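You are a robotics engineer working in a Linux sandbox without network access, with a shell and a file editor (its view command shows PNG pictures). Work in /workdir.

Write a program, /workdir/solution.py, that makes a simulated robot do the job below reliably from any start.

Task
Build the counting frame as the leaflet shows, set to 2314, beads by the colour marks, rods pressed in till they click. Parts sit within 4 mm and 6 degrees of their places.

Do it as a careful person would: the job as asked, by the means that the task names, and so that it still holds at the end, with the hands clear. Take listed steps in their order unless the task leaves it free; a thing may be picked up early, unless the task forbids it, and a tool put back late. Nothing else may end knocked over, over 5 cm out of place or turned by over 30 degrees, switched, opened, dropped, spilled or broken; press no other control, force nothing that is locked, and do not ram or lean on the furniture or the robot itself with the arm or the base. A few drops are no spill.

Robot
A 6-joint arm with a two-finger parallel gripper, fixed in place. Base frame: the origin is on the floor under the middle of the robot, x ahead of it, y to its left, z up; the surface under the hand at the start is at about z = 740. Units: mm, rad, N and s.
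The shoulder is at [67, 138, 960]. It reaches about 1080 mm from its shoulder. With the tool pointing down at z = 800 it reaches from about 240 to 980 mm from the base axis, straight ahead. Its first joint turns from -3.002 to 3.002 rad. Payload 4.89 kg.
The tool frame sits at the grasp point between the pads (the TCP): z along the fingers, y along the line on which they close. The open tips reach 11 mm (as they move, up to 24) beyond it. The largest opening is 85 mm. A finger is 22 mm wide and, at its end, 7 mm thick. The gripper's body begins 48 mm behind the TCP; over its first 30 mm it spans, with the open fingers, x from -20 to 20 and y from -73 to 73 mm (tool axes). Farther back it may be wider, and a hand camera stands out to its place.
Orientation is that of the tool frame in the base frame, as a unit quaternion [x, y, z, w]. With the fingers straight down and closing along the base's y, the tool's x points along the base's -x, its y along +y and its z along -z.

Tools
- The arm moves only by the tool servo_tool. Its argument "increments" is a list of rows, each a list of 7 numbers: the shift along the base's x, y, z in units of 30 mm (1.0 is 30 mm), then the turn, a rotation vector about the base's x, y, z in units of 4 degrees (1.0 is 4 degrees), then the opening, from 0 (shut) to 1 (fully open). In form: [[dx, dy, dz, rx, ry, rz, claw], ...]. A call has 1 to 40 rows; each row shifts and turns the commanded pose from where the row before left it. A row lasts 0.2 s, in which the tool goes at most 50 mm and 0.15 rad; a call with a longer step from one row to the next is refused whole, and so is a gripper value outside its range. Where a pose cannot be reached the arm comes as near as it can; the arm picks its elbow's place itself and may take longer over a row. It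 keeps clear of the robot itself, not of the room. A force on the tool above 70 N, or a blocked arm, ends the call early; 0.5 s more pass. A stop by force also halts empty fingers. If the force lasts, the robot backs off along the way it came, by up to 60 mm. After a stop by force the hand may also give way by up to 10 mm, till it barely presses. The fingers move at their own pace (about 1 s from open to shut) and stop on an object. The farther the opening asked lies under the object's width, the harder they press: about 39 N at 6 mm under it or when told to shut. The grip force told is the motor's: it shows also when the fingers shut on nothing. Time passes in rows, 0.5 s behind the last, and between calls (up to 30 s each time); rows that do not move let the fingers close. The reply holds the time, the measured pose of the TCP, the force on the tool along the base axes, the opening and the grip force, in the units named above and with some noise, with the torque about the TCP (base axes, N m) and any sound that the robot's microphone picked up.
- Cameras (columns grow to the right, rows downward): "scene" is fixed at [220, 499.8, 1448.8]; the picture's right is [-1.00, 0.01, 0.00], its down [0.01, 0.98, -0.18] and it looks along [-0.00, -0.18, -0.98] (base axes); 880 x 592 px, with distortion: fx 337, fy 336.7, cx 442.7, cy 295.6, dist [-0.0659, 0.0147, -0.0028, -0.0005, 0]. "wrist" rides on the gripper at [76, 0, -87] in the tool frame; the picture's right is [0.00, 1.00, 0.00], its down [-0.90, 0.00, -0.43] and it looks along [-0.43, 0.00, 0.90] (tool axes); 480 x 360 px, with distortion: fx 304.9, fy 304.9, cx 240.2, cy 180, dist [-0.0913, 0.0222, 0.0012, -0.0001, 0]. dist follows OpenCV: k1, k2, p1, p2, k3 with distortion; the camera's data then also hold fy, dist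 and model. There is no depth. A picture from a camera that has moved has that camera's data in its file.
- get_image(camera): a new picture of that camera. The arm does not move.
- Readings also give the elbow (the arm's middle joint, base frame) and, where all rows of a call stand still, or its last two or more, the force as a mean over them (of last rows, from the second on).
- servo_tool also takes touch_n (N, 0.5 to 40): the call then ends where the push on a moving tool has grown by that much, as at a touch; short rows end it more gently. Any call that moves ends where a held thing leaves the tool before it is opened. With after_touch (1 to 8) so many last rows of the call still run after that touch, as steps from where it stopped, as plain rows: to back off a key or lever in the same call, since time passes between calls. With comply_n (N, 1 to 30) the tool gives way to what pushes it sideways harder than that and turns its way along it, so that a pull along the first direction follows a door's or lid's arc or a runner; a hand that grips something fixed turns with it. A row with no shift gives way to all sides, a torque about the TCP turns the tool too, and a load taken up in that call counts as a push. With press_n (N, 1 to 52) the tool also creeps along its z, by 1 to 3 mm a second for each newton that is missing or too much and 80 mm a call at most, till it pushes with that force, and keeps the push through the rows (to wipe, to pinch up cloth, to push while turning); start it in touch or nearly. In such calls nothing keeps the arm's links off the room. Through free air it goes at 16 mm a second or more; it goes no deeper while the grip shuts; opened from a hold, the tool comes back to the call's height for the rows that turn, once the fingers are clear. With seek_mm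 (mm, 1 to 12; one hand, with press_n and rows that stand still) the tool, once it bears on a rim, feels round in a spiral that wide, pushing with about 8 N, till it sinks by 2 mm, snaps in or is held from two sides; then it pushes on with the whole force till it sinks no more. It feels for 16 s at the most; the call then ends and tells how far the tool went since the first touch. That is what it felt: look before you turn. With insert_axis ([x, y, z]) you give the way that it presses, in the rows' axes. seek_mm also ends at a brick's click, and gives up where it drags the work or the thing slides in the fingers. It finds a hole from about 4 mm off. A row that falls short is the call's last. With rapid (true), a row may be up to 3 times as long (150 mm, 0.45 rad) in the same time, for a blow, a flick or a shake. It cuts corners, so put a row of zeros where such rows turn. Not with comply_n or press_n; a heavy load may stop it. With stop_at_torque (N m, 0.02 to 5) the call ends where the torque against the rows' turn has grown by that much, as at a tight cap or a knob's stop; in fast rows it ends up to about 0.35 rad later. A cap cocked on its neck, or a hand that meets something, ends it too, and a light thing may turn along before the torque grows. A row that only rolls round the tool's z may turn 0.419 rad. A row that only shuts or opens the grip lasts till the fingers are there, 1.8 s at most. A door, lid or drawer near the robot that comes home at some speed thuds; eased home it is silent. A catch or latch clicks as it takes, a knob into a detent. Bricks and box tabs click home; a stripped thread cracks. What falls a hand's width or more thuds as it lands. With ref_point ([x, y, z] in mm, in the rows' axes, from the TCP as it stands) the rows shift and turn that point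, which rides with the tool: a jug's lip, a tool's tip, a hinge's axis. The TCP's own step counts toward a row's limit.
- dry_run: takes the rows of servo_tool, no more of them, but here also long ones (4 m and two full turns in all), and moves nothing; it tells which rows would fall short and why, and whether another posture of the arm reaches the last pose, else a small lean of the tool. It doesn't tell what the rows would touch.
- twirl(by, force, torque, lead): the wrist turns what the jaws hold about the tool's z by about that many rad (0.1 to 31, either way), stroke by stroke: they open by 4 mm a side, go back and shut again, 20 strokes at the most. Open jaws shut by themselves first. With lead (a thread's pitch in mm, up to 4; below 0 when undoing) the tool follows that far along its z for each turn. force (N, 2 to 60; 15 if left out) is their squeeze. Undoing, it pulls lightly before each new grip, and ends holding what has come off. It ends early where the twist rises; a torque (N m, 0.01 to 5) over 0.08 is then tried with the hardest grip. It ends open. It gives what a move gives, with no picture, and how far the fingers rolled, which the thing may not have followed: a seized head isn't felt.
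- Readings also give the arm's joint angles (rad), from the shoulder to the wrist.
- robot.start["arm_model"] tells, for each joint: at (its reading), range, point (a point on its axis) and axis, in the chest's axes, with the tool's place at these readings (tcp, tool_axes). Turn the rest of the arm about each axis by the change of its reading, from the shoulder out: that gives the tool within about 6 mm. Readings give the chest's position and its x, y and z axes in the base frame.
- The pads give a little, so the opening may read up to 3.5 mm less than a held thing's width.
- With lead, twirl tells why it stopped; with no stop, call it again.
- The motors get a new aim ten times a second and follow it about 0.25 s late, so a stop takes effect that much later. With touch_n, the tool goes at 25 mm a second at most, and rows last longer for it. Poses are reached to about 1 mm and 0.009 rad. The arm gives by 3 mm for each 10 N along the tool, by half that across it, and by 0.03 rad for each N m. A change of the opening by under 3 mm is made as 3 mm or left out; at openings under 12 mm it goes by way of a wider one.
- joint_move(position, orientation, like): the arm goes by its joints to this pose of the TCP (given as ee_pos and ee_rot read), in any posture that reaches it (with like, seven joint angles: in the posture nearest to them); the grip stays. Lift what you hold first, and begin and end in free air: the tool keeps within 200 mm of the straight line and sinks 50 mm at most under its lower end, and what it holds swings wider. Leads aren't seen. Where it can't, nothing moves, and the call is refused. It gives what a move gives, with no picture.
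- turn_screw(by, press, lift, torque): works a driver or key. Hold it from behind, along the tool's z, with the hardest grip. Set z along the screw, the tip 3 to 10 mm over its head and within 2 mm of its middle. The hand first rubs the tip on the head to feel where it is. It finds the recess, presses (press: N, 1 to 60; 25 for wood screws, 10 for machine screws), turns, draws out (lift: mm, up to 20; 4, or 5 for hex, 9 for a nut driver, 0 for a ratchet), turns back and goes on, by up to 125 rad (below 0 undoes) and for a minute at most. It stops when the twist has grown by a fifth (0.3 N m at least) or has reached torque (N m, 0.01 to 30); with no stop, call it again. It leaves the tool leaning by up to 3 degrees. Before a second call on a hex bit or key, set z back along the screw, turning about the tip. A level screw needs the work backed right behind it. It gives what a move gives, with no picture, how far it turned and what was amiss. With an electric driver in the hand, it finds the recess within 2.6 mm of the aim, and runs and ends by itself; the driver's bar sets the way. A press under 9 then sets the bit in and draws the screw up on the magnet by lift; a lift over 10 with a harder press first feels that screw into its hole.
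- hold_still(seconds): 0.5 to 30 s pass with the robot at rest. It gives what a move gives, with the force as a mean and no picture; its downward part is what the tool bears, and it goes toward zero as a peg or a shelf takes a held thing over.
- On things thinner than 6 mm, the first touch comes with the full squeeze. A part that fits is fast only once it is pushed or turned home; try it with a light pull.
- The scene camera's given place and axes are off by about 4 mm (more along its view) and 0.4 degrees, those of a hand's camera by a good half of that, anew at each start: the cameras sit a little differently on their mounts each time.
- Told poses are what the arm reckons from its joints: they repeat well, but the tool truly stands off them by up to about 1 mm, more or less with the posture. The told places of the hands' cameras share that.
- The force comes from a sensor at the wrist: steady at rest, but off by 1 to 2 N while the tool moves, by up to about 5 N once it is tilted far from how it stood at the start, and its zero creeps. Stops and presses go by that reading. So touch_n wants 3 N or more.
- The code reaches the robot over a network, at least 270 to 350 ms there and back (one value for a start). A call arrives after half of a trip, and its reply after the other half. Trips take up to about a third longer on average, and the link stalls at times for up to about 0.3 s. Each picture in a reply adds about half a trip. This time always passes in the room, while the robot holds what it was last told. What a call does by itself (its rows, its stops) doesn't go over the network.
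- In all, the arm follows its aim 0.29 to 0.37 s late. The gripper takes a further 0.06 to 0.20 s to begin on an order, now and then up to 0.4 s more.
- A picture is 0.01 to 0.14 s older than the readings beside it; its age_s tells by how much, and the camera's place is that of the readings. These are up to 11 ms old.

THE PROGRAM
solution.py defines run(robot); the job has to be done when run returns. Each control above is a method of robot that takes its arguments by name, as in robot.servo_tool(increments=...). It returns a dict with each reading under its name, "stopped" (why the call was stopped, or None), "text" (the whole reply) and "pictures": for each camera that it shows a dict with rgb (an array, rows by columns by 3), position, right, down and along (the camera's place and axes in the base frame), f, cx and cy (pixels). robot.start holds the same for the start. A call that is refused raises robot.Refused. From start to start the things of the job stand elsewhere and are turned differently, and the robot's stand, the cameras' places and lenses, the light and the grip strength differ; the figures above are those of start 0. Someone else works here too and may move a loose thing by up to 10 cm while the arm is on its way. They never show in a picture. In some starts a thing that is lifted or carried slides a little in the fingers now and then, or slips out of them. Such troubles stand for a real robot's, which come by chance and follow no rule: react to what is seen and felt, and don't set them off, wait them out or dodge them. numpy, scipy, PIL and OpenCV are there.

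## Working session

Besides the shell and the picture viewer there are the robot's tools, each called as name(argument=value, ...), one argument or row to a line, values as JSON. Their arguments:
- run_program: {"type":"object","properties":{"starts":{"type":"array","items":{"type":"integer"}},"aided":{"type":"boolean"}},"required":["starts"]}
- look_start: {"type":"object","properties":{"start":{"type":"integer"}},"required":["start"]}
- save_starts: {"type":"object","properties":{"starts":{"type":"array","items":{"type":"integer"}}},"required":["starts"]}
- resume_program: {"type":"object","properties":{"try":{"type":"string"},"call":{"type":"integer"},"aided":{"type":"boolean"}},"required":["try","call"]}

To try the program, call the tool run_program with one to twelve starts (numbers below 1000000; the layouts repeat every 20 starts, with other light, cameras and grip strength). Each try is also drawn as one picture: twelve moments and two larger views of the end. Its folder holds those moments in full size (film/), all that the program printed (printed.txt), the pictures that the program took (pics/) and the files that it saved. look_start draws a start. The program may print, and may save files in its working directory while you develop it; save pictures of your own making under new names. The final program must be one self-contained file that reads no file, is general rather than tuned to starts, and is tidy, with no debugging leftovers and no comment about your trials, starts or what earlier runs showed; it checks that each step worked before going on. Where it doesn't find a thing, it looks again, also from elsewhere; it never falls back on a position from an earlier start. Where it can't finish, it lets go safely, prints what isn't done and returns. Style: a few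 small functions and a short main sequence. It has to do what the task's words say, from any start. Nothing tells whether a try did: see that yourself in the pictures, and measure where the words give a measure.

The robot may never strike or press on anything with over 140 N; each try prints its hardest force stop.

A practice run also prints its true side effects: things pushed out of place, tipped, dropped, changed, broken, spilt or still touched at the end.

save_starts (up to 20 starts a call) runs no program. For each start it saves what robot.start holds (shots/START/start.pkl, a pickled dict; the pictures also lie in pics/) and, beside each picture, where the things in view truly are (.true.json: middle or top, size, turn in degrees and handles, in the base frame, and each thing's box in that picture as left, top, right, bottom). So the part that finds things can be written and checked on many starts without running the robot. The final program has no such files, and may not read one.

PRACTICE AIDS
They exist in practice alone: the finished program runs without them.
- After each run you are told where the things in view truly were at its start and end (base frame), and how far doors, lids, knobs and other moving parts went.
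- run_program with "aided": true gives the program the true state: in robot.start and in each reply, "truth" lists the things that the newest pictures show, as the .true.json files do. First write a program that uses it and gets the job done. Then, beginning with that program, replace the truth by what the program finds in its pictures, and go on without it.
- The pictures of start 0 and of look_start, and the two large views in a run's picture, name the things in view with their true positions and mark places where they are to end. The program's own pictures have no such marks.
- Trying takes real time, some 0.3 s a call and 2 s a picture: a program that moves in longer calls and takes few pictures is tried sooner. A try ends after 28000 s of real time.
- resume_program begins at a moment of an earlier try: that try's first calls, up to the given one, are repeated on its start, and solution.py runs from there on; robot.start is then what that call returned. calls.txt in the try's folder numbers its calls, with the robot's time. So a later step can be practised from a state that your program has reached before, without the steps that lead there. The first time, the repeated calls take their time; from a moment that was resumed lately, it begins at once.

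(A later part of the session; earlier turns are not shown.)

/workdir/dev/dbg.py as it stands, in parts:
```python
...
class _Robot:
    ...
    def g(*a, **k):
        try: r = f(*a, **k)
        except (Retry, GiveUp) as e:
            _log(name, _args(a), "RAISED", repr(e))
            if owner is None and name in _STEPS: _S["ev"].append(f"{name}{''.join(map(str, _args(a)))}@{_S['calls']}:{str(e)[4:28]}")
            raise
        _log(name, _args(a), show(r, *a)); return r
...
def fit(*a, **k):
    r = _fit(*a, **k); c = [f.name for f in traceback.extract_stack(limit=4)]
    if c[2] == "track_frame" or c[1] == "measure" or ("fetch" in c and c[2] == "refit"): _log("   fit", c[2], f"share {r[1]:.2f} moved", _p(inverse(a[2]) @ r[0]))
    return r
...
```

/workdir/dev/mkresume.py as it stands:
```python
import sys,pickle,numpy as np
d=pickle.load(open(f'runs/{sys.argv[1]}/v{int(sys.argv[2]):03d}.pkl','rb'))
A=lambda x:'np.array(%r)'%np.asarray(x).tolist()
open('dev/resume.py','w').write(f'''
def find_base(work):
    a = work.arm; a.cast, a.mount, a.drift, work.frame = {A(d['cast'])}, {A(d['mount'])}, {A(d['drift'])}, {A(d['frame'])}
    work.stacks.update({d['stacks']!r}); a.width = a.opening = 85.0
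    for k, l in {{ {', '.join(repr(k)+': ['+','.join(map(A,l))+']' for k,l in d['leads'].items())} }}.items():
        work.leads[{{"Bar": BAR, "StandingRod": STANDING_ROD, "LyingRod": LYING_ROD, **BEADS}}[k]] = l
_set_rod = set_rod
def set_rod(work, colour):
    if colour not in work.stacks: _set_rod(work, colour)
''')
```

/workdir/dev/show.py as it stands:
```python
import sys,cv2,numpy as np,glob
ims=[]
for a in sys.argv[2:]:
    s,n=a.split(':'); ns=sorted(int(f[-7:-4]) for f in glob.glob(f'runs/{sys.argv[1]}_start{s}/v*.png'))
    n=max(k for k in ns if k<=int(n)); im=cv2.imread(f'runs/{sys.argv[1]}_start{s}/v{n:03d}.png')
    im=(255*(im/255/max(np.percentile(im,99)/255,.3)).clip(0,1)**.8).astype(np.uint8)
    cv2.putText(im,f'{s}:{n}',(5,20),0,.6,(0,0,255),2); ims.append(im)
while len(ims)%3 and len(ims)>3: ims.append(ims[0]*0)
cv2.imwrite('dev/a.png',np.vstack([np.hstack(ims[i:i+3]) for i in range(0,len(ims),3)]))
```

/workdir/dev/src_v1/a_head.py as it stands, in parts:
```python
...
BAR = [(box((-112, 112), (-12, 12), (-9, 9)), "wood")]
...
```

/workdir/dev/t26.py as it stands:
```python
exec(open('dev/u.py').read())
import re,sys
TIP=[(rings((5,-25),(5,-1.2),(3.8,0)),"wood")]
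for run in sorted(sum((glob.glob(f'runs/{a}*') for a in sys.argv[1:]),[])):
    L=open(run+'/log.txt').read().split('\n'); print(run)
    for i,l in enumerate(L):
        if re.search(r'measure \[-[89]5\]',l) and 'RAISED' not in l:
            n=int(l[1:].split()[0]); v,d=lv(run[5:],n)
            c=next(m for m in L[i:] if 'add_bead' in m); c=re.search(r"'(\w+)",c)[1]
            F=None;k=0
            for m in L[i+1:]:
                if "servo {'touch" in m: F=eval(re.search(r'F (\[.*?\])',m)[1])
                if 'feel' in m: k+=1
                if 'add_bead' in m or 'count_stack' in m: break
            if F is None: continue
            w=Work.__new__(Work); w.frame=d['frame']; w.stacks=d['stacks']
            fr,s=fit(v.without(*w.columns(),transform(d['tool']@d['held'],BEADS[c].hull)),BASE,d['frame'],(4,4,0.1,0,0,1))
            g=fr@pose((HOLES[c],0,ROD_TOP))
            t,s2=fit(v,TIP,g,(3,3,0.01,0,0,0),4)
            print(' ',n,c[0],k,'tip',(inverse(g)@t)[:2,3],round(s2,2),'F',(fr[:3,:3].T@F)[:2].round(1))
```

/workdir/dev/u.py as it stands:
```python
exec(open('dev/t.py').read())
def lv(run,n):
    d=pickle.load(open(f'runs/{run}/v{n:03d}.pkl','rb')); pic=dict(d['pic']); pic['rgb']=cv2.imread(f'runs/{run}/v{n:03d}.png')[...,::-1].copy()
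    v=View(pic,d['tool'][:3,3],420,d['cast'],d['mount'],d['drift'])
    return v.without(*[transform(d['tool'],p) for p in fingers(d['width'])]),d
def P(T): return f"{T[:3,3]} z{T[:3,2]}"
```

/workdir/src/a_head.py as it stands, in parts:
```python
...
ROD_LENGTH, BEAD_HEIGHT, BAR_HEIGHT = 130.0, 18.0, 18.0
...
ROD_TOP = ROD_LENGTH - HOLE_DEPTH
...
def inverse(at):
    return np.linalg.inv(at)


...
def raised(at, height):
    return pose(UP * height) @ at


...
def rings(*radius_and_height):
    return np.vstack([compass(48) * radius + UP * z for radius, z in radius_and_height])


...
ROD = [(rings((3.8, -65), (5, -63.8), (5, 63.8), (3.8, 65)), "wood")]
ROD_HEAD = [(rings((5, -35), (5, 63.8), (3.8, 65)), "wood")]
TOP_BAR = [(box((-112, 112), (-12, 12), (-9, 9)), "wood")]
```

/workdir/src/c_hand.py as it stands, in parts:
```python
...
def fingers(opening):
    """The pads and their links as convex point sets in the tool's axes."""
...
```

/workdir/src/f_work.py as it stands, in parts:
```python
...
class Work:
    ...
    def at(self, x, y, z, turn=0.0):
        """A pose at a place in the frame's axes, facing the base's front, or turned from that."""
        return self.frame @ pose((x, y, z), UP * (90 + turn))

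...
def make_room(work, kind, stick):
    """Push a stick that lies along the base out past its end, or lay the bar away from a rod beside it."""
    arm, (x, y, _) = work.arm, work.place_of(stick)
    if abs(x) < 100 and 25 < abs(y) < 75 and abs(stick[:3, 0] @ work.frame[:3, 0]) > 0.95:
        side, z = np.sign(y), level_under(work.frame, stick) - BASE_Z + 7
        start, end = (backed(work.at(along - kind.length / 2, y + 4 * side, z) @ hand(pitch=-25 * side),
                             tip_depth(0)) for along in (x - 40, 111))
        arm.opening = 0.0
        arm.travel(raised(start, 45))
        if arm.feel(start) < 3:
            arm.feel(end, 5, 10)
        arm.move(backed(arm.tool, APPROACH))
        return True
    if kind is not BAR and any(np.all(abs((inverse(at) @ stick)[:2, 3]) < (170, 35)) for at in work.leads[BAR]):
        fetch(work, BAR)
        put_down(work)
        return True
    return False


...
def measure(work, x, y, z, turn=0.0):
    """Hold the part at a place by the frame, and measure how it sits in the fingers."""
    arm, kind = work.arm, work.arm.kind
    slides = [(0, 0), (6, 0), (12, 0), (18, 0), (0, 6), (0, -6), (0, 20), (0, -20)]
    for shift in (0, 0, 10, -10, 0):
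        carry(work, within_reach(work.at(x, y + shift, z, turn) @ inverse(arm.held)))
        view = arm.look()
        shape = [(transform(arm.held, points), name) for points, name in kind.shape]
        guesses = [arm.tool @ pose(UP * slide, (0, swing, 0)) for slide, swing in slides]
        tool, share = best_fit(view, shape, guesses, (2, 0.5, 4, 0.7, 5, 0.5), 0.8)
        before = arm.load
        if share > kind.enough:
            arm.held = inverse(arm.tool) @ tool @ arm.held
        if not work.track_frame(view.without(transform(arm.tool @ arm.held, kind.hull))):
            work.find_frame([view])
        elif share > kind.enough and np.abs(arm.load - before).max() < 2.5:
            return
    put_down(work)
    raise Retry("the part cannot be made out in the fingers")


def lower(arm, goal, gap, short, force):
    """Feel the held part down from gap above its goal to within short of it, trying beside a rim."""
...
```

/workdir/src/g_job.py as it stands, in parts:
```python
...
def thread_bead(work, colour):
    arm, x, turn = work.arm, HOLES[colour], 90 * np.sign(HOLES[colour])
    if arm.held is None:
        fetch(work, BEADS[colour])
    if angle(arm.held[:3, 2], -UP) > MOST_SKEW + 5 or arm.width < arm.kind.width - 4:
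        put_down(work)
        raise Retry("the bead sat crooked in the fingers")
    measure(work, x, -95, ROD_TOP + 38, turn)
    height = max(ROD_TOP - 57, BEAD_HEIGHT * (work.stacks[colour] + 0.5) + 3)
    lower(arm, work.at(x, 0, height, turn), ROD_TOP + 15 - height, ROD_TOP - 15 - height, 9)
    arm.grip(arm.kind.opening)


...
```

```bash
cd /workdir && python3 dev/t26.py 018 017 | paste - - | cut -c1-150
```

```text
runs/017_start100	  124 r 1 tip [-0.28 -0.03] 0.65 F [-0.5  0.5]
  144 r 1 tip [-0.34 -0.06] 0.65 F [-0.3 -0.1]	  164 y 1 tip [-0.26  0.03] 0.65 F [ 0.3 -0.4]
  184 y 1 tip [-0.32 -0.1 ] 0.64 F [-0.1 -0.5]	  202 y 1 tip [-0.21  0.03] 0.63 F [-0.  -0.8]
  221 g 1 tip [ 0.29 -0.32] 0.68 F [-0.1 -0.8]	  240 b 1 tip [ 0.44 -0.39] 0.69 F [-0.4 -0.5]
  260 b 1 tip [ 0.39 -0.39] 0.7 F [-0.1 -0.6]	  280 b 1 tip [ 0.25 -0.31] 0.68 F [-0.1 -0.5]
  300 b 1 tip [ 0.45 -0.34] 0.7 F [ 0.3 -0.1]	runs/017_start101
  129 r 1 tip [ 0.16 -0.26] 0.68 F [-0.2  0.2]	  147 r 1 tip [ 0.2  -0.17] 0.66 F [-0.1  0.1]
  167 y 1 tip [ 0.2  -0.17] 0.65 F [-0.2  0.1]	  185 y 1 tip [ 0.   -0.21] 0.67 F [0.1 0.2]
  211 y 1 tip [ 0.16 -0.17] 0.65 F [-0.2  0.1]	  231 g 1 tip [ 0.08 -0.13] 0.68 F [ 0.2 -0.1]
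  249 b 1 tip [ 0.16 -0.29] 0.7 F [-0.1  0.4]	  267 b 1 tip [ 0.17 -0.15] 0.68 F [-0.3  0.1]
  287 b 1 tip [ 0.04 -0.12] 0.68 F [-0.2  0.4]	  305 b 1 tip [ 0.23 -0.19] 0.7 F [-0.4  0.2]
runs/017_start106	  128 r 1 tip [-0.04  0.01] 0.68 F [-0.1  0.1]
  148 r 1 tip [-0.07  0.08] 0.68 F [-0.6 -0.4]	  166 y 1 tip [0.1  0.09] 0.68 F [-0.3 -0.3]
  184 y 1 tip [ 0.09 -0.  ] 0.68 F [-0.1 -0.1]	  203 y 1 tip [0.03 0.09] 0.68 F [ 0.  -0.6]
  221 g 1 tip [ 0.02 -0.14] 0.68 F [-0.2 -0.1]	  241 b 1 tip [ 0.27 -0.25] 0.66 F [ 0.  -0.3]
  259 b 1 tip [ 0.21 -0.18] 0.66 F [-0.1 -0.1]	  277 b 1 tip [ 0.17 -0.17] 0.66 F [-0.2 -0.4]
  295 b 1 tip [ 0.18 -0.2 ] 0.68 F [-0.4 -0.1]	runs/018_start110
  134 r 1 tip [ 0.18 -0.15] 0.76 F [-0.1 -0.5]	  156 r 1 tip [ 0.17 -0.06] 0.76 F [-0.1 -0.4]
  177 y 1 tip [ 0.14 -0.17] 0.76 F [ 0.3 -0.4]	  199 y 1 tip [ 0.03 -0.23] 0.76 F [ 0.8 -0.3]
  220 y 1 tip [ 0.17 -0.19] 0.74 F [ 0.4 -0.4]	  242 g 1 tip [-0.06 -0.23] 0.81 F [0.6 0.1]
  262 b 1 tip [-0.04 -0.25] 0.78 F [ 0.2 -0.2]	  281 b 1 tip [-0.05 -0.23] 0.8 F [0.4 0. ]
  300 b 1 tip [ 0.02 -0.34] 0.78 F [ 0.1 -0.5]	  322 b 1 tip [-0.11 -0.12] 0.79 F [ 0.1 -0.4]
runs/018_start111	  170 r 1 tip [-0.36 -0.04] 0.76 F [ 0. -0.]
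  191 r 1 tip [-0.36 -0.11] 0.78 F [ 0.2 -0.5]	  210 y 1 tip [-0.32 -0.08] 0.77 F [ 0.3 -0.7]
  232 y 1 tip [-0.36 -0.05] 0.78 F [-0.4 -0.5]	  252 y 1 tip [-0.41 -0.1 ] 0.78 F [-0.2 -0.6]
  282 g 1 tip [ 0.18 -0.31] 0.76 F [ 0.2 -0.5]	  302 b 1 tip [ 0.1  -0.19] 0.76 F [-0.6  0.1]
  323 b 1 tip [ 0.27 -0.31] 0.76 F [0.6 0. ]	  344 b 1 tip [ 0.1  -0.22] 0.76 F [ 0.4 -0.1]
  366 b 1 tip [ 0.08 -0.19] 0.76 F [ 0.  -1.1]	runs/018_start112
  132 r 1 tip [0.04 0.03] 0.75 F [0.9 0.4]	  153 r 1 tip [0.   0.03] 0.75 F [ 0.4 -0.6]
  172 y 1 tip [0.1  0.07] 0.74 F [-0.2 -0.5]	  192 y 1 tip [-0.09 -0.04] 0.74 F [ 0.4 -0.3]
  214 y 1 tip [0.05 0.  ] 0.75 F [ 0.3 -0.1]	  234 g 2 tip [ 0.54 -0.63] 0.79 F [ 3.7 -1.3]
  255 b 2 tip [ 0.77 -0.66] 0.74 F [ 3.4 -0.7]	  280 b 6 tip [ 0.67 -0.68] 0.76 F [ 2.7 -2.4]
  314 b 2 tip [ 0.79 -0.63] 0.76 F [ 4.  -0.7]	  337 b 14 tip [ 0.67 -0.6 ] 0.78 F [0.8 0.1]
  375 b 14 tip [ 0.49 -0.54] 0.84 F [-0.9 -0.4]	  434 b 14 tip [ 0.79 -0.76] 0.74 F [-0.8 -1.6]
  474 b 7 tip [-0.06 -0.08] 0.85 F [0.6 1.7]	runs/018_start113
  135 r 1 tip [-0.   -0.12] 0.75 F [-0.4  0.3]	  159 r 1 tip [-0.09 -0.16] 0.81 F [-0.4 -0.2]
  180 y 1 tip [-0.2 -0.3] 0.79 F [-0.4  0.2]	  200 y 1 tip [-0.06 -0.2 ] 0.75 F [0.6 0.3]
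  224 y 1 tip [-0.07 -0.22] 0.77 F [0.3 0.3]	  244 g 2 tip [ 0.21 -0.29] 0.83 F [ 0.1 -0.1]
  265 b 1 tip [ 0.27 -0.29] 0.76 F [-0.2 -0.4]	  285 b 1 tip [ 0.13 -0.2 ] 0.79 F [-0.1 -0.6]
  306 b 1 tip [ 0.23 -0.33] 0.77 F [-0.2 -0.4]	  326 b 1 tip [ 0.28 -0.31] 0.77 F [ 0.3 -0.3]
runs/018_start114	  133 r 1 tip [-0.38  0.04] 0.76 F [0.5 0.2]
  155 r 2 tip [-0.36  0.04] 0.76 F [ 0.1 -0.3]	  178 y 1 tip [-0.23  0.1 ] 0.76 F [0.1 0.1]
  198 y 1 tip [-0.41 -0.06] 0.74 F [-0.2 -0.4]	  220 y 1 tip [-0.37 -0.02] 0.78 F [0.5 0.5]
  240 g 1 tip [ 0.33 -0.37] 0.73 F [0.1 0.1]	  261 b 1 tip [ 0.22 -0.28] 0.74 F [0.6 0.3]
  282 b 1 tip [ 0.23 -0.26] 0.74 F [-0.1 -0.2]	  302 b 1 tip [ 0.26 -0.23] 0.78 F [-0.1 -0.1]
  323 b 1 tip [ 0.26 -0.26] 0.76 F [ 0.1 -0.1]	runs/018_start115
  132 r 1 tip [-0.51 -0.11] 0.78 F [ 0.4 -0.1]	  153 r 1 tip [-0.44 -0.18] 0.78 F [0.2 0.1]
  172 y 1 tip [-0.27 -0.12] 0.76 F [-0.1 -0.1]	  192 y 1 tip [-0.23 -0.07] 0.78 F [ 0.2 -1.1]
  213 y 1 tip [-0.34 -0.06] 0.78 F [-1.1 -0.7]	  233 g 1 tip [ 0.45 -0.36] 0.76 F [-0.1 -0.1]
  252 b 1 tip [ 0.44 -0.27] 0.78 F [ 0.4 -0.2]	  272 b 1 tip [ 0.44 -0.31] 0.76 F [-0.1 -0.3]
  293 b 1 tip [ 0.38 -0.18] 0.76 F [ 0.6 -0.6]	  314 b 1 tip [ 0.4  -0.24] 0.76 F [ 0.4 -0.4]
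```

```bash
cd /workdir && cat > dev/t27.py <<'E'
import re,sys,glob,numpy as np
for run in sorted(sum((glob.glob(f'runs/{a}*') for a in sys.argv[1:]),[])):
    L=open(run+'/log.txt').read().split('\n'); out=[]
    for i,l in enumerate(L):
        if 'choose_grasp' in l and 'held' in l: g=np.array(re.search(r'held \[(.*?)\]',l)[1].split(),float)
        if 'feel [5, 5]' in l: e=np.array(re.search(r'err \[(.*?)\]',l)[1].split(),float)
        if 'fetch' in l and 'RAISED' not in l: c=l.split("'")[1][0]; w=float(l.split()[-1])
        if re.search(r'measure \[-[89]5\]',l) and 'RAISED' not in l:
            h=np.array(re.search(r'held \[(.*?)\]',l)[1].split(),float)
            out.append(f"{c}({h[0]-g[0]:+.1f},{h[2]-g[2]-e[2]:+.1f})")
    print(run[5:],' '.join(out))
E
python3 dev/t27.py 018 017 015 | cut -c1-200
```

```text
015_start1 r(-0.0,+0.3) r(-0.4,+0.3) r(+0.1,+0.3) y(+0.1,-0.1) y(+0.2,+0.3) y(+0.6,-4.8) g(+1.3,-0.6) b(-1.0,+0.0) b(+0.8,+0.3) b(-0.0,-0.2) b(+0.1,-0.5)
015_start10 r(-0.1,-1.3)
015_start14 r(+0.3,+0.7) r(-0.5,+1.3) y(-0.3,-0.1) y(+0.7,+1.2) y(-0.7,+0.2) g(-0.3,+2.3) b(+0.6,+0.3) b(+0.0,+0.6) b(+0.1,+0.7) b(-0.6,+1.2) b(-0.1,+1.0)
015_start15 r(+0.6,+0.4) r(+1.6,-2.8) r(-0.0,+0.6) y(-0.2,+0.3) y(+1.6,+0.2) y(+0.7,-0.1) g(+1.4,+0.2) b(-0.1,-0.0) b(-0.5,+0.3) b(+0.8,-0.4) b(+0.2,+0.0) b(+0.8,+0.5)
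015_start19 
015_start2 r(-0.2,+0.5) r(+0.8,-0.2) r(+0.0,-0.4) y(-0.4,-2.0) y(+0.3,+0.6) y(+0.2,+0.1) g(+1.2,-3.5) b(-0.8,-0.6) b(+0.5,-0.3) b(+0.5,-0.5) b(-0.2,+0.0)
015_start20 r(-0.7,-0.0) r(-0.6,+0.5) y(-0.3,+0.4) y(-0.7,+1.1) y(-1.7,+0.5) g(-0.4,+0.9) b(-1.0,+0.4) b(-0.3,+0.7) b(-1.8,+0.2) b(+0.1,+0.9)
015_start53 r(+0.2,+0.2) r(-0.1,+0.2) y(+1.4,-0.2) y(+0.7,+0.4) y(+2.3,-1.2) y(+0.4,-1.1) g(+0.1,-0.7) b(+1.1,-0.6) b(-0.2,-0.0) b(+0.6,-0.1) b(+1.0,+0.5)
017_start100 r(-0.0,+0.3) r(+0.2,+0.4) y(+1.0,+0.3) y(-0.1,+0.7) y(+0.9,+0.6) g(-0.2,-0.0) b(-0.9,+0.2) b(-1.0,+0.3) b(-1.2,+0.9) b(+0.0,+0.6)
017_start101 r(+0.2,-1.9) r(-0.1,+0.7) y(+0.0,-0.1) y(+0.1,+0.1) y(+0.1,+1.0) g(-0.4,-0.1) b(+0.5,+1.2) b(-0.1,+0.2) b(-0.3,-0.1) b(+0.0,+0.2)
017_start106 r(-0.2,+0.6) r(+0.8,-0.1) y(+0.5,+0.9) y(+0.6,+0.4) y(+0.2,-0.1) g(+0.7,+0.1) b(-0.7,+0.7) b(+0.1,+0.2) b(+0.3,+0.4) b(-0.1,+0.3)
018_start110 r(-1.0,+0.1) r(+0.9,-0.3) y(+0.5,-0.2) y(-0.5,+0.1) y(+0.4,-0.3) g(+0.8,-0.2) b(+0.5,-0.2) b(+0.0,-0.7) b(-1.0,-0.4) b(+0.3,-0.3)
018_start111 r(-0.5,+0.2) r(-0.6,+1.0) y(+0.3,+0.5) y(-1.1,+0.4) y(-0.5,+0.9) g(-0.2,+1.2) b(-0.0,+0.5) b(-0.1,+1.2) b(-0.9,+0.4) b(-0.5,-0.1)
018_start112 r(+0.5,-0.1) r(+0.9,-1.0) y(+0.6,-1.1) y(+0.9,-0.3) y(+1.9,-0.7) g(+1.2,-1.2) b(-0.6,-0.4) b(+0.2,-0.5) b(+0.3,-0.2) b(-0.4,-1.3) b(+1.0,-3.6) b(+0.9,-1.0) b(+0.5,-4.1)
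018_start113 r(+1.6,-0.7) r(+0.7,-1.8) y(+1.4,-1.7) y(+1.0,-0.6) y(+1.2,-2.8) g(+1.4,-1.4) b(+0.3,-0.8) b(+0.8,-1.1) b(+1.0,-1.3) b(+0.3,-1.1)
018_start114 r(+0.0,+0.4) r(-0.2,+0.4) y(-0.7,+0.4) y(-1.3,+1.3) y(-0.2,+0.6) g(-0.2,+1.1) b(+0.2,+0.8) b(+0.5,+0.7) b(-0.4,+1.1) b(+1.0,+0.6)
018_start115 r(-0.3,+0.1) r(-1.1,+0.8) y(-0.1,+0.7) y(+0.9,+0.5) y(+0.0,+0.6) g(+0.3,+1.6) b(+0.5,-0.0) b(-0.7,+0.6) b(-0.1,+0.5) b(+0.3,+0.1)
```

```bash
cd /workdir && awk -F'[][ ]' '($2>=100 && $2<=120)' runs/018_start110/log.txt | grep -v "servo" | cut -c1-170 | head -50; python3 dev/show.py 018 110:81 110:103 110:105 110:107 110:109 111:266; awk -F'[][ ]' '($2>=258 && $2<=283)' runs/018_start111/log.txt | grep -v "servo" | cut -c1-170 | head
```

```text
[102 182] carry []  ((-267, 71) 43) ((-266, 71) 173) ((93, -48) 172) ((93, -48) 62)
[103 182]    fit best_fit share 0.32 moved [-0.52 -0.46 -3.  ] [-0.12  1.37  0.01]
[103 182]    fit best_fit share 0.34 moved [ 0.94  0.06 -0.3 ] [ 0.23 -1.04 -0.02]
[103 182]    fit best_fit share 0.33 moved [-0.14  0.02 -5.28] [ 0.21 -0.6  -0.02]
[103 182]    fit best_fit share 0.35 moved [ -1.24  -0.17 -10.18] [ 0.11 -0.16 -0.02]
[103 182]    fit best_fit share 0.25 moved [-1.81 -0.38 -1.36] [-0.14  1.22  0.03]
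[103 182]    fit best_fit share 0.35 moved [ 1.15 -0.3   1.1 ] [-0.01  5.7  -0.  ]
[103 182]    fit best_fit share 0.33 moved [-1.19 -0.44 -2.47] [ -0.11 -17.96  -0.01]
[103 182]    fit best_fit share 0.33 moved [ 0.75 -0.28  1.4 ] [ 0.29  2.27 -0.02]
[103 182]    fit track_frame share 0.99 moved [ 0.11 -0.04  0.01] [-0.    0.    0.04]
[104 184] carry []  ((93, -48) 62)
[105 184]    fit best_fit share 0.29 moved [-0.13  0.11  0.36] [-0.04 -0.09  0.  ]
[105 184]    fit best_fit share 0.38 moved [-0.5   0.37 -0.1 ] [ 0.14 -0.91 -0.02]
[105 184]    fit best_fit share 0.33 moved [ 0.29 -0.01 -2.07] [-0.06 -2.14 -0.  ]
[105 184]    fit best_fit share 0.33 moved [-0.84  0.15 -7.01] [ 0.05 -1.66 -0.01]
[105 184]    fit best_fit share 0.24 moved [-1.34  0.24  2.4 ] [-0.15 -0.04  0.03]
[105 184]    fit best_fit share 0.29 moved [0.26 0.19 0.19] [-0.   5.7  0. ]
[105 184]    fit best_fit share 0.30 moved [-1.32 -0.09  0.56] [ -0.16 -19.64  -0.  ]
[105 184]    fit best_fit share 0.17 moved [-0.47  0.31  1.29] [ 0.49  2.05 -0.04]
[105 184]    fit track_frame share 0.98 moved [ 0.11 -0.01  0.03] [-0.    0.    0.02]
[106 186] carry []  ((93, -39) 62)
[107 186]    fit best_fit share 0.17 moved [-0.3  -0.09 -0.37] [-0.08  0.07  0.01]
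[107 186]    fit best_fit share 0.16 moved [-0.27 -0.11 -1.61] [ 0.02 -0.82  0.  ]
[107 186]    fit best_fit share 0.17 moved [-1.34 -0.03 -6.65] [-0.04 -0.38  0.  ]
[107 186]    fit best_fit share 0.14 moved [-2.06  0.07 -9.81] [ 0.06 -0.48 -0.01]
[107 186]    fit best_fit share 0.12 moved [-0.01  0.13  0.47] [-0.97  4.19  0.07]
[107 186]    fit best_fit share 0.15 moved [-0.03 -0.07 -0.61] [-0.09  5.92  0.01]
[107 186]    fit best_fit share 0.16 moved [-1.24 -0.11 -0.08] [ -0.07 -19.55   0.  ]
[107 186]    fit best_fit share 0.13 moved [ 1.19 -0.08 -0.37] [ 0.15  5.01 -0.01]
[107 186]    fit track_frame share 0.98 moved [-0.24 -0.    0.03] [-0.    0.   -0.03]
[108 188] carry []  ((93, -59) 62)
[109 188]    fit best_fit share 0.49 moved [-0.41  0.07 -0.6 ] [-0.11  0.94  0.01]
[109 188]    fit best_fit share 0.46 moved [ 0.43 -0.07 -2.51] [-0.19 -0.25  0.  ]
[109 188]    fit best_fit share 0.45 moved [-0.62 -0.18 -7.54] [-0.25  0.3   0.01]
[109 188]    fit best_fit share 0.42 moved [ 1.09  0.02 -5.11] [-0.09 -2.13 -0.01]
[109 188]    fit best_fit share 0.50 moved [-0.68  0.07 -0.43] [-0.11 -4.97  0.  ]
[109 188]    fit best_fit share 0.49 moved [-0.18  0.07 -0.84] [-0.12  6.78  0.01]
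[109 188]    fit best_fit share 0.50 moved [-1.1   0.06 -0.39] [ -0.11 -18.72  -0.01]
[109 188]    fit best_fit share 0.31 moved [ 2.58 -0.02 -0.18] [-0.03 14.06 -0.01]
[109 188]    fit track_frame share 0.98 moved [ 0.13 -0.09 -0.  ] [-0.    0.    0.03]
[109 188] measure [] held [ 3.95  0.06 42.97] [-0.09  7.4  -0.01] frame [589.99 591.24 780.21] [ -0.     0.   -44.93]
[111 194] feel [] left 13.9 err [ 0.53 -1.28 13.87]
[112 195] measure_rod [] held [ 4.34  0.06 41.77] [-0.09  7.4  -0.01]
[116 200] settle [] err [-0.96 -0.7   0.2 ] 0.37 load 1.11
[117 202] feel [3] left 21.0 err [-0.36 -0.6  21.  ]
[118 205] feel [13] left 3.8 err [ 0.14 -0.1   3.8 ]
[261 467]    fit track_frame share 0.99 moved [ 0.08 -0.12 -0.  ] [-0.   -0.    0.02]
[261 467] count_stack ['yellow'] 3
[261 467] add_bead ['yellow', 3] 
[263 470] choose_grasp [] part (391, 61, -31) tilt 0 yaw -0 held [ 0.   0.  15.5] [0. 0. 0.] crowd -0.0
[266 474]    fit refit share 0.00 moved [0. 0. 0.] [ 0.  0. -0.]
[266 474] fetch ['green'] RAISED Retry('the part has moved')
[266 474] add_bead ['green', 1] RAISED Retry('the part has moved')
[271 480] choose_grasp [] part (375, 3, -31) tilt 0 yaw -0 held [ 0.   0.  15.5] [-0.  0. -0.] crowd -0.0
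[274 484]    fit refit share 0.99 moved [-0.48 -0.23  0.14] [-0.4   0.38  0.  ]
[275 488] feel [5, 5] left 0.8 err [-0.24 -0.15 -0.8 ]
```

View /workdir/dev/a.png

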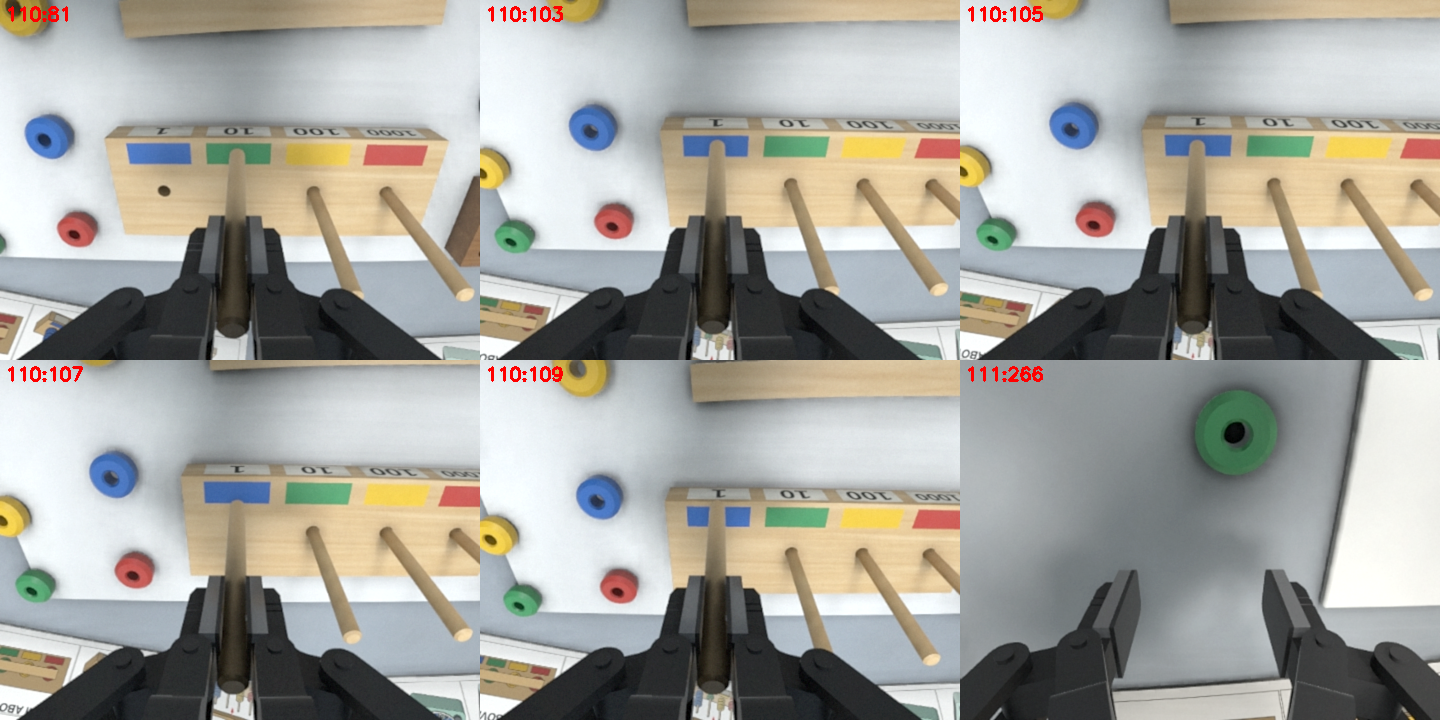

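```bash
cd /workdir && for r in runs/018_* runs/017_*; do awk '/track_frame/{n++} /fetch/{n=0} /measure \[\]/{printf "%d ", n}' $r/log.txt; echo; done | paste -s
python3 - <<'E'
import re
def sub(f,a,b):
    s=open(f).read(); assert s.count(a)==1,(f,a,s.count(a)); open(f,'w').write(s.replace(a,b))
sub('src/a_head.py','''ROD_HEAD = [(rings((5, -35), (5, 63.8), (3.8, 65)), "wood")]
''','''ROD_HEAD = [(rings((5, -35), (5, 63.8), (3.8, 65)), "wood")]
ROD_TIP = [(rings((5, -25), (5, -1.2), (3.8, 0)), "wood")]
''')
sub('src/f_work.py','''    """Hold the part at a place by the frame, and measure how it sits in the fingers."""''',
'''    """Hold the part at a place by the frame, and measure how it sits in the fingers; gives the view."""''')
sub('src/f_work.py','''    for shift in (0, 0, 10, -10, 0):
''','''    for shift, tolerance in ((0, 2.5), (0, 3), (10, 4), (-10, 6), (0, 8)):
''')
sub('src/f_work.py','''np.abs(arm.load - before).max() < 2.5:
            return
''','''np.abs(arm.load - before).max() < tolerance:
            return view
''')
sub('src/g_job.py','''    measure(work, x, -95, ROD_TOP + 38, turn)
    height = max(ROD_TOP - 57, BEAD_HEIGHT * (work.stacks[colour] + 0.5) + 3)
    lower(arm, work.at(x, 0, height, turn), ROD_TOP + 15 - height, ROD_TOP - 15 - height, 9)
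''','''    view = measure(work, x, -95, ROD_TOP + 38, turn)
    tip, _ = fit(view, ROD_TIP, work.at(x, 0, ROD_TOP, turn), (2, 2, 0, 0, 0, 0), 4)
    depth = min(57, ROD_TOP - BEAD_HEIGHT * (work.stacks[colour] + 0.5) - 3)
    lower(arm, raised(tip, -depth), depth + 15, depth - 15, 9)
''')
sub('src/f_work.py','''    if kind is not BAR and any(np.all(abs((inverse(at) @ stick)[:2, 3]) < (170, 35)) for at in work.leads[BAR]):
''','''    bars = [] if kind is BAR else work.leads[BAR]
    if any(np.all(abs((inverse(bar) @ stick)[:2, 3]) < (170, 35)) for bar in bars):
''')
E
python3 dev/mkresume.py 017_start101 312 && dev/build.sh resume dropbar; grep -n "choose_grasp" runs/017_start101/log.txt | tail -1 | cut -c1-150; tail -5 runs/017_start101/calls.txt
```

```text
1 1 1 4 	1 1 1 1 	1 2 1 1 	1 3 1 1 	1 1 1 1 	1 1 1 1 	1 1 1 1 	1 1 1 1 	1 1 1 1 
1280 solution.py
252:[314 585] choose_grasp [] part (1, -135, -23) tilt 1 yaw -87 held [-40.    0.   16.6] [ 0. -0. -0.] crowd -0.0
344 632.7 s servo_tool
345 636.7 s servo_tool
346 638.8 s servo_tool
347 640.0 s servo_tool
348 643.7 s servo_tool
```

resume_program(
  try="017_start101",
  call=312,
  aided=true,
)

```text
start 101: the program ran to its end; ended at 904 s after 155 calls; force stops 0; side effects: none; picture: runs/019_start101/film.png
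truly, at the start (base frame, mm): counting bead middle [735.0, 318.0, 757.0], turned -45.0 degrees; counting bead middle [253.0, 542.0, 757.0], turned 46.0 degrees; counting bead middle [750.0, 189.0, 757.0], turned -31.0 degrees; counting bead middle [318.0, 559.0, 757.0], turned -45.0 degrees; counting bead middle [590.0, 180.0, 757.0], turned -45.0 degrees; counting bead middle [832.0, 223.0, 753.0], turned 69.0 degrees; counting bead middle [366.0, 496.0, 757.0], turned -45.0 degrees; counting bead middle [683.0, 112.0, 757.0], turned -72.0 degrees; counting bead middle [317.0, 437.0, 757.0], turned -45.0 degrees; counting bead middle [665.0, 247.0, 757.0], turned -45.0 degrees; top bar middle [460.0, 318.0, 757.0], turned -42.0 degrees; wooden rod middle [380.0, 615.0, 821.0], turned -135.0 degrees; wooden rod middle [417.0, 652.0, 821.0], turned -135.0 degrees; wooden rod middle [417.0, 578.0, 821.0], turned -135.0 degrees; wooden rod middle [454.0, 615.0, 821.0], turned -135.0 degrees; craft board middle [527.0, 385.0, 744.0], turned -45.0 degrees
truly, at the end (base frame, mm): counting bead middle [490.0, 479.0, 807.0], turned -135.0 degrees; counting bead middle [489.0, 480.0, 789.0], turned 24.0 degrees; counting bead middle [534.0, 437.0, 825.0], turned -119.0 degrees; counting bead middle [533.0, 436.0, 807.0], turned -134.0 degrees; counting bead middle [533.0, 436.0, 789.0], turned -148.0 degrees; counting bead middle [577.0, 392.0, 789.0], turned -118.0 degrees; counting bead middle [620.0, 348.0, 807.0], turned 45.0 degrees; counting bead middle [620.0, 349.0, 825.0], turned 22.0 degrees; counting bead middle [621.0, 347.0, 789.0], turned 45.0 degrees; counting bead middle [620.0, 348.0, 843.0], turned 26.0 degrees; top bar middle [544.0, 255.0,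 760.0], turned -45.0 degrees; wooden rod middle [533.0, 436.0, 825.0], turned -135.0 degrees; wooden rod middle [621.0, 348.0, 825.0], turned -135.0 degrees; wooden rod middle [489.0, 479.0, 825.0], turned -135.0 degrees; wooden rod middle [577.0, 392.0, 825.0], turned -135.0 degrees; counting frame base middle [555.0, 414.0, 764.0], turned -45.0 degrees
Stopped: the part has moved. Not done: the top bar.
calls 155 t 903.5 events SLIP@33 set_bar@65:bar is not down on the r DROP at v=-14 [([-6.0, -113.0, -20.0], -42.0, 90)] set_bar@117:bar is not down on the r set_bar@123:part has moved set_bar@129:part has moved set_bar@135:part has moved set_bar@141:part has moved set_bar@147:part has moved set_bar@153:part has moved
```

```bash
cd /workdir && grep -v "servo\|settle\|fit " runs/019_start101/log.txt | cut -c1-170 | sed -n 10,60p; grep "left the" runs/019_start101/log.txt | cut -c1-200; python3 dev/show.py 019 101:50 101:58 101:67 101:110 101:120 101:123
```

```text
[6 592] survey [] {'StandingRod': [], 'red': [], 'yellow': [], 'green': [], 'blue': [], 'Bar': [(-18, -135, -29), (21, -132, -35)]}
[20 617] survey [] {'StandingRod': [], 'red': [], 'yellow': [], 'green': [], 'blue': [], 'Bar': [(1, -136, -24)]}
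[20 617] fetch ['blue'] RAISED Lost('the part is nowhere to be seen')
[22 629] count_stack ['blue'] 4
[22 629] add_bead ['blue', 4] 
[24 631] choose_grasp [] part (-1, -135, -23) tilt 0 yaw -87 held [-40.    0.   16.6] [-0. -0. -0.] crowd -0.0
[28 641] feel [5, 5] left 0.8 err [0.48 0.26 0.52]
[30 644] fetch ['Bar'] 24.1
[33 648] carry [] RAISED Lost('the part slipped out of the fingers')
[33 648] measure [0, -110] RAISED Lost('the part slipped out of the fingers')
[38 657] feel [2] left 0.2 err [-0.04  0.09  0.16]
[39 659] tap [-78, 6] None
[43 667] feel [2] left 0.3 err [0.09 0.23 0.16]
[44 668] tap [78, 6] None
[46 672] sticks ['Bar'] [((-35, -109, -12), 90)]
[48 677] sticks ['Bar'] [((-5, -108, -12), 90)]
[50 679] sticks ['Bar'] [((-1, -108, -12), 90)]
[50 679] choose_grasp [38] part (-1, -108, -27) tilt 0 yaw -90 held [-0.   0.  20.6] [-0.  0. -0.] crowd -0.0
[53 692] feel [] left 8.3 err [-0.14  0.14  8.3 ]
[56 697] take_stick ['Bar'] 24.1
[62 714] feel [3] left 7.6 err [-0.41  0.16  7.56]
[65 718] put_down [] (104, -120, 45)
[65 718] rescue ['Bar'] 
[65 718] set_bar [] RAISED Retry('the bar is not down on the rods')
[68 724] choose_grasp [] part (103, -120, -23) tilt 1 yaw 89 held [-40.    0.   16.6] [-0.  0.  0.] crowd -0.0
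[72 733] feel [5, 5] left 0.9 err [0.51 0.41 0.63]
[74 736] fetch ['Bar'] 24.1
[77 741] carry []  ((143, -119) 35) ((143, -120) 45) ((40, -110) 45) ((40, -110) 171)
[78 741] measure [0, -110] held [-40.32   0.2   17.63] [-0.08  0.24 -0.31] frame [555.14 413.8  779.72] [ -0.   0. -45.]
[88 762] feel [2] left 1.1 err [ 0.21 -0.46 -0.92]
[89 763] tap [-78, 6] None
[95 774] feel [2] left 0.9 err [0.   0.45 0.78]
[96 775] tap [78, 6] None
[98 779] sticks ['Bar'] [((-34, -115, -12), 93)]
[100 784] sticks ['Bar'] [((-9, -113, -12), 93)]
[102 785] sticks ['Bar'] [((-4, -112, -12), 93)]
[102 785] choose_grasp [38] part (-4, -112, -27) tilt 0 yaw -87 held [-0.  -0.  20.6] [ 0. -0.  0.] crowd -0.0
[105 799] feel [] left 7.8 err [0.02 0.8  7.8 ]
[108 803] take_stick ['Bar'] 17.9
[114 820] feel [3] left 7.2 err [-0.13  0.1   7.18]
[117 825] put_down [] (105, -121, 45)
[117 825] rescue ['Bar'] 
[117 825] set_bar [] RAISED Retry('the bar is not down on the rods')
[120 830] choose_grasp [] part (107, -110, -48) tilt 0 yaw 90 held [-40.    0.   16.6] [ 0. -0.  0.] crowd -0.0
[123 836] fetch ['Bar'] RAISED Retry('the part has moved')
[123 836] set_bar [] RAISED Retry('the part has moved')
[126 842] choose_grasp [] part (116, -110, -50) tilt 0 yaw -90 held [-40.    0.   16.6] [-0. -0.  0.] crowd -0.0
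[129 848] fetch ['Bar'] RAISED Retry('the part has moved')
[129 848] set_bar [] RAISED Retry('the part has moved')
[132 854] choose_grasp [] part (114, -111, -47) tilt 0 yaw 90 held [-90.    0.   16.6] [-0. -0.  0.] crowd -0.0
[135 861] fetch ['Bar'] RAISED Retry('the part has moved')
[33 648]    servo {} [448.7 364.  940.6] F [0.2, -0.1, -0.7] w 0.0 stopped ['stopped in row 4: the held thing left the tool; the commanded pose is now the measured one']
```

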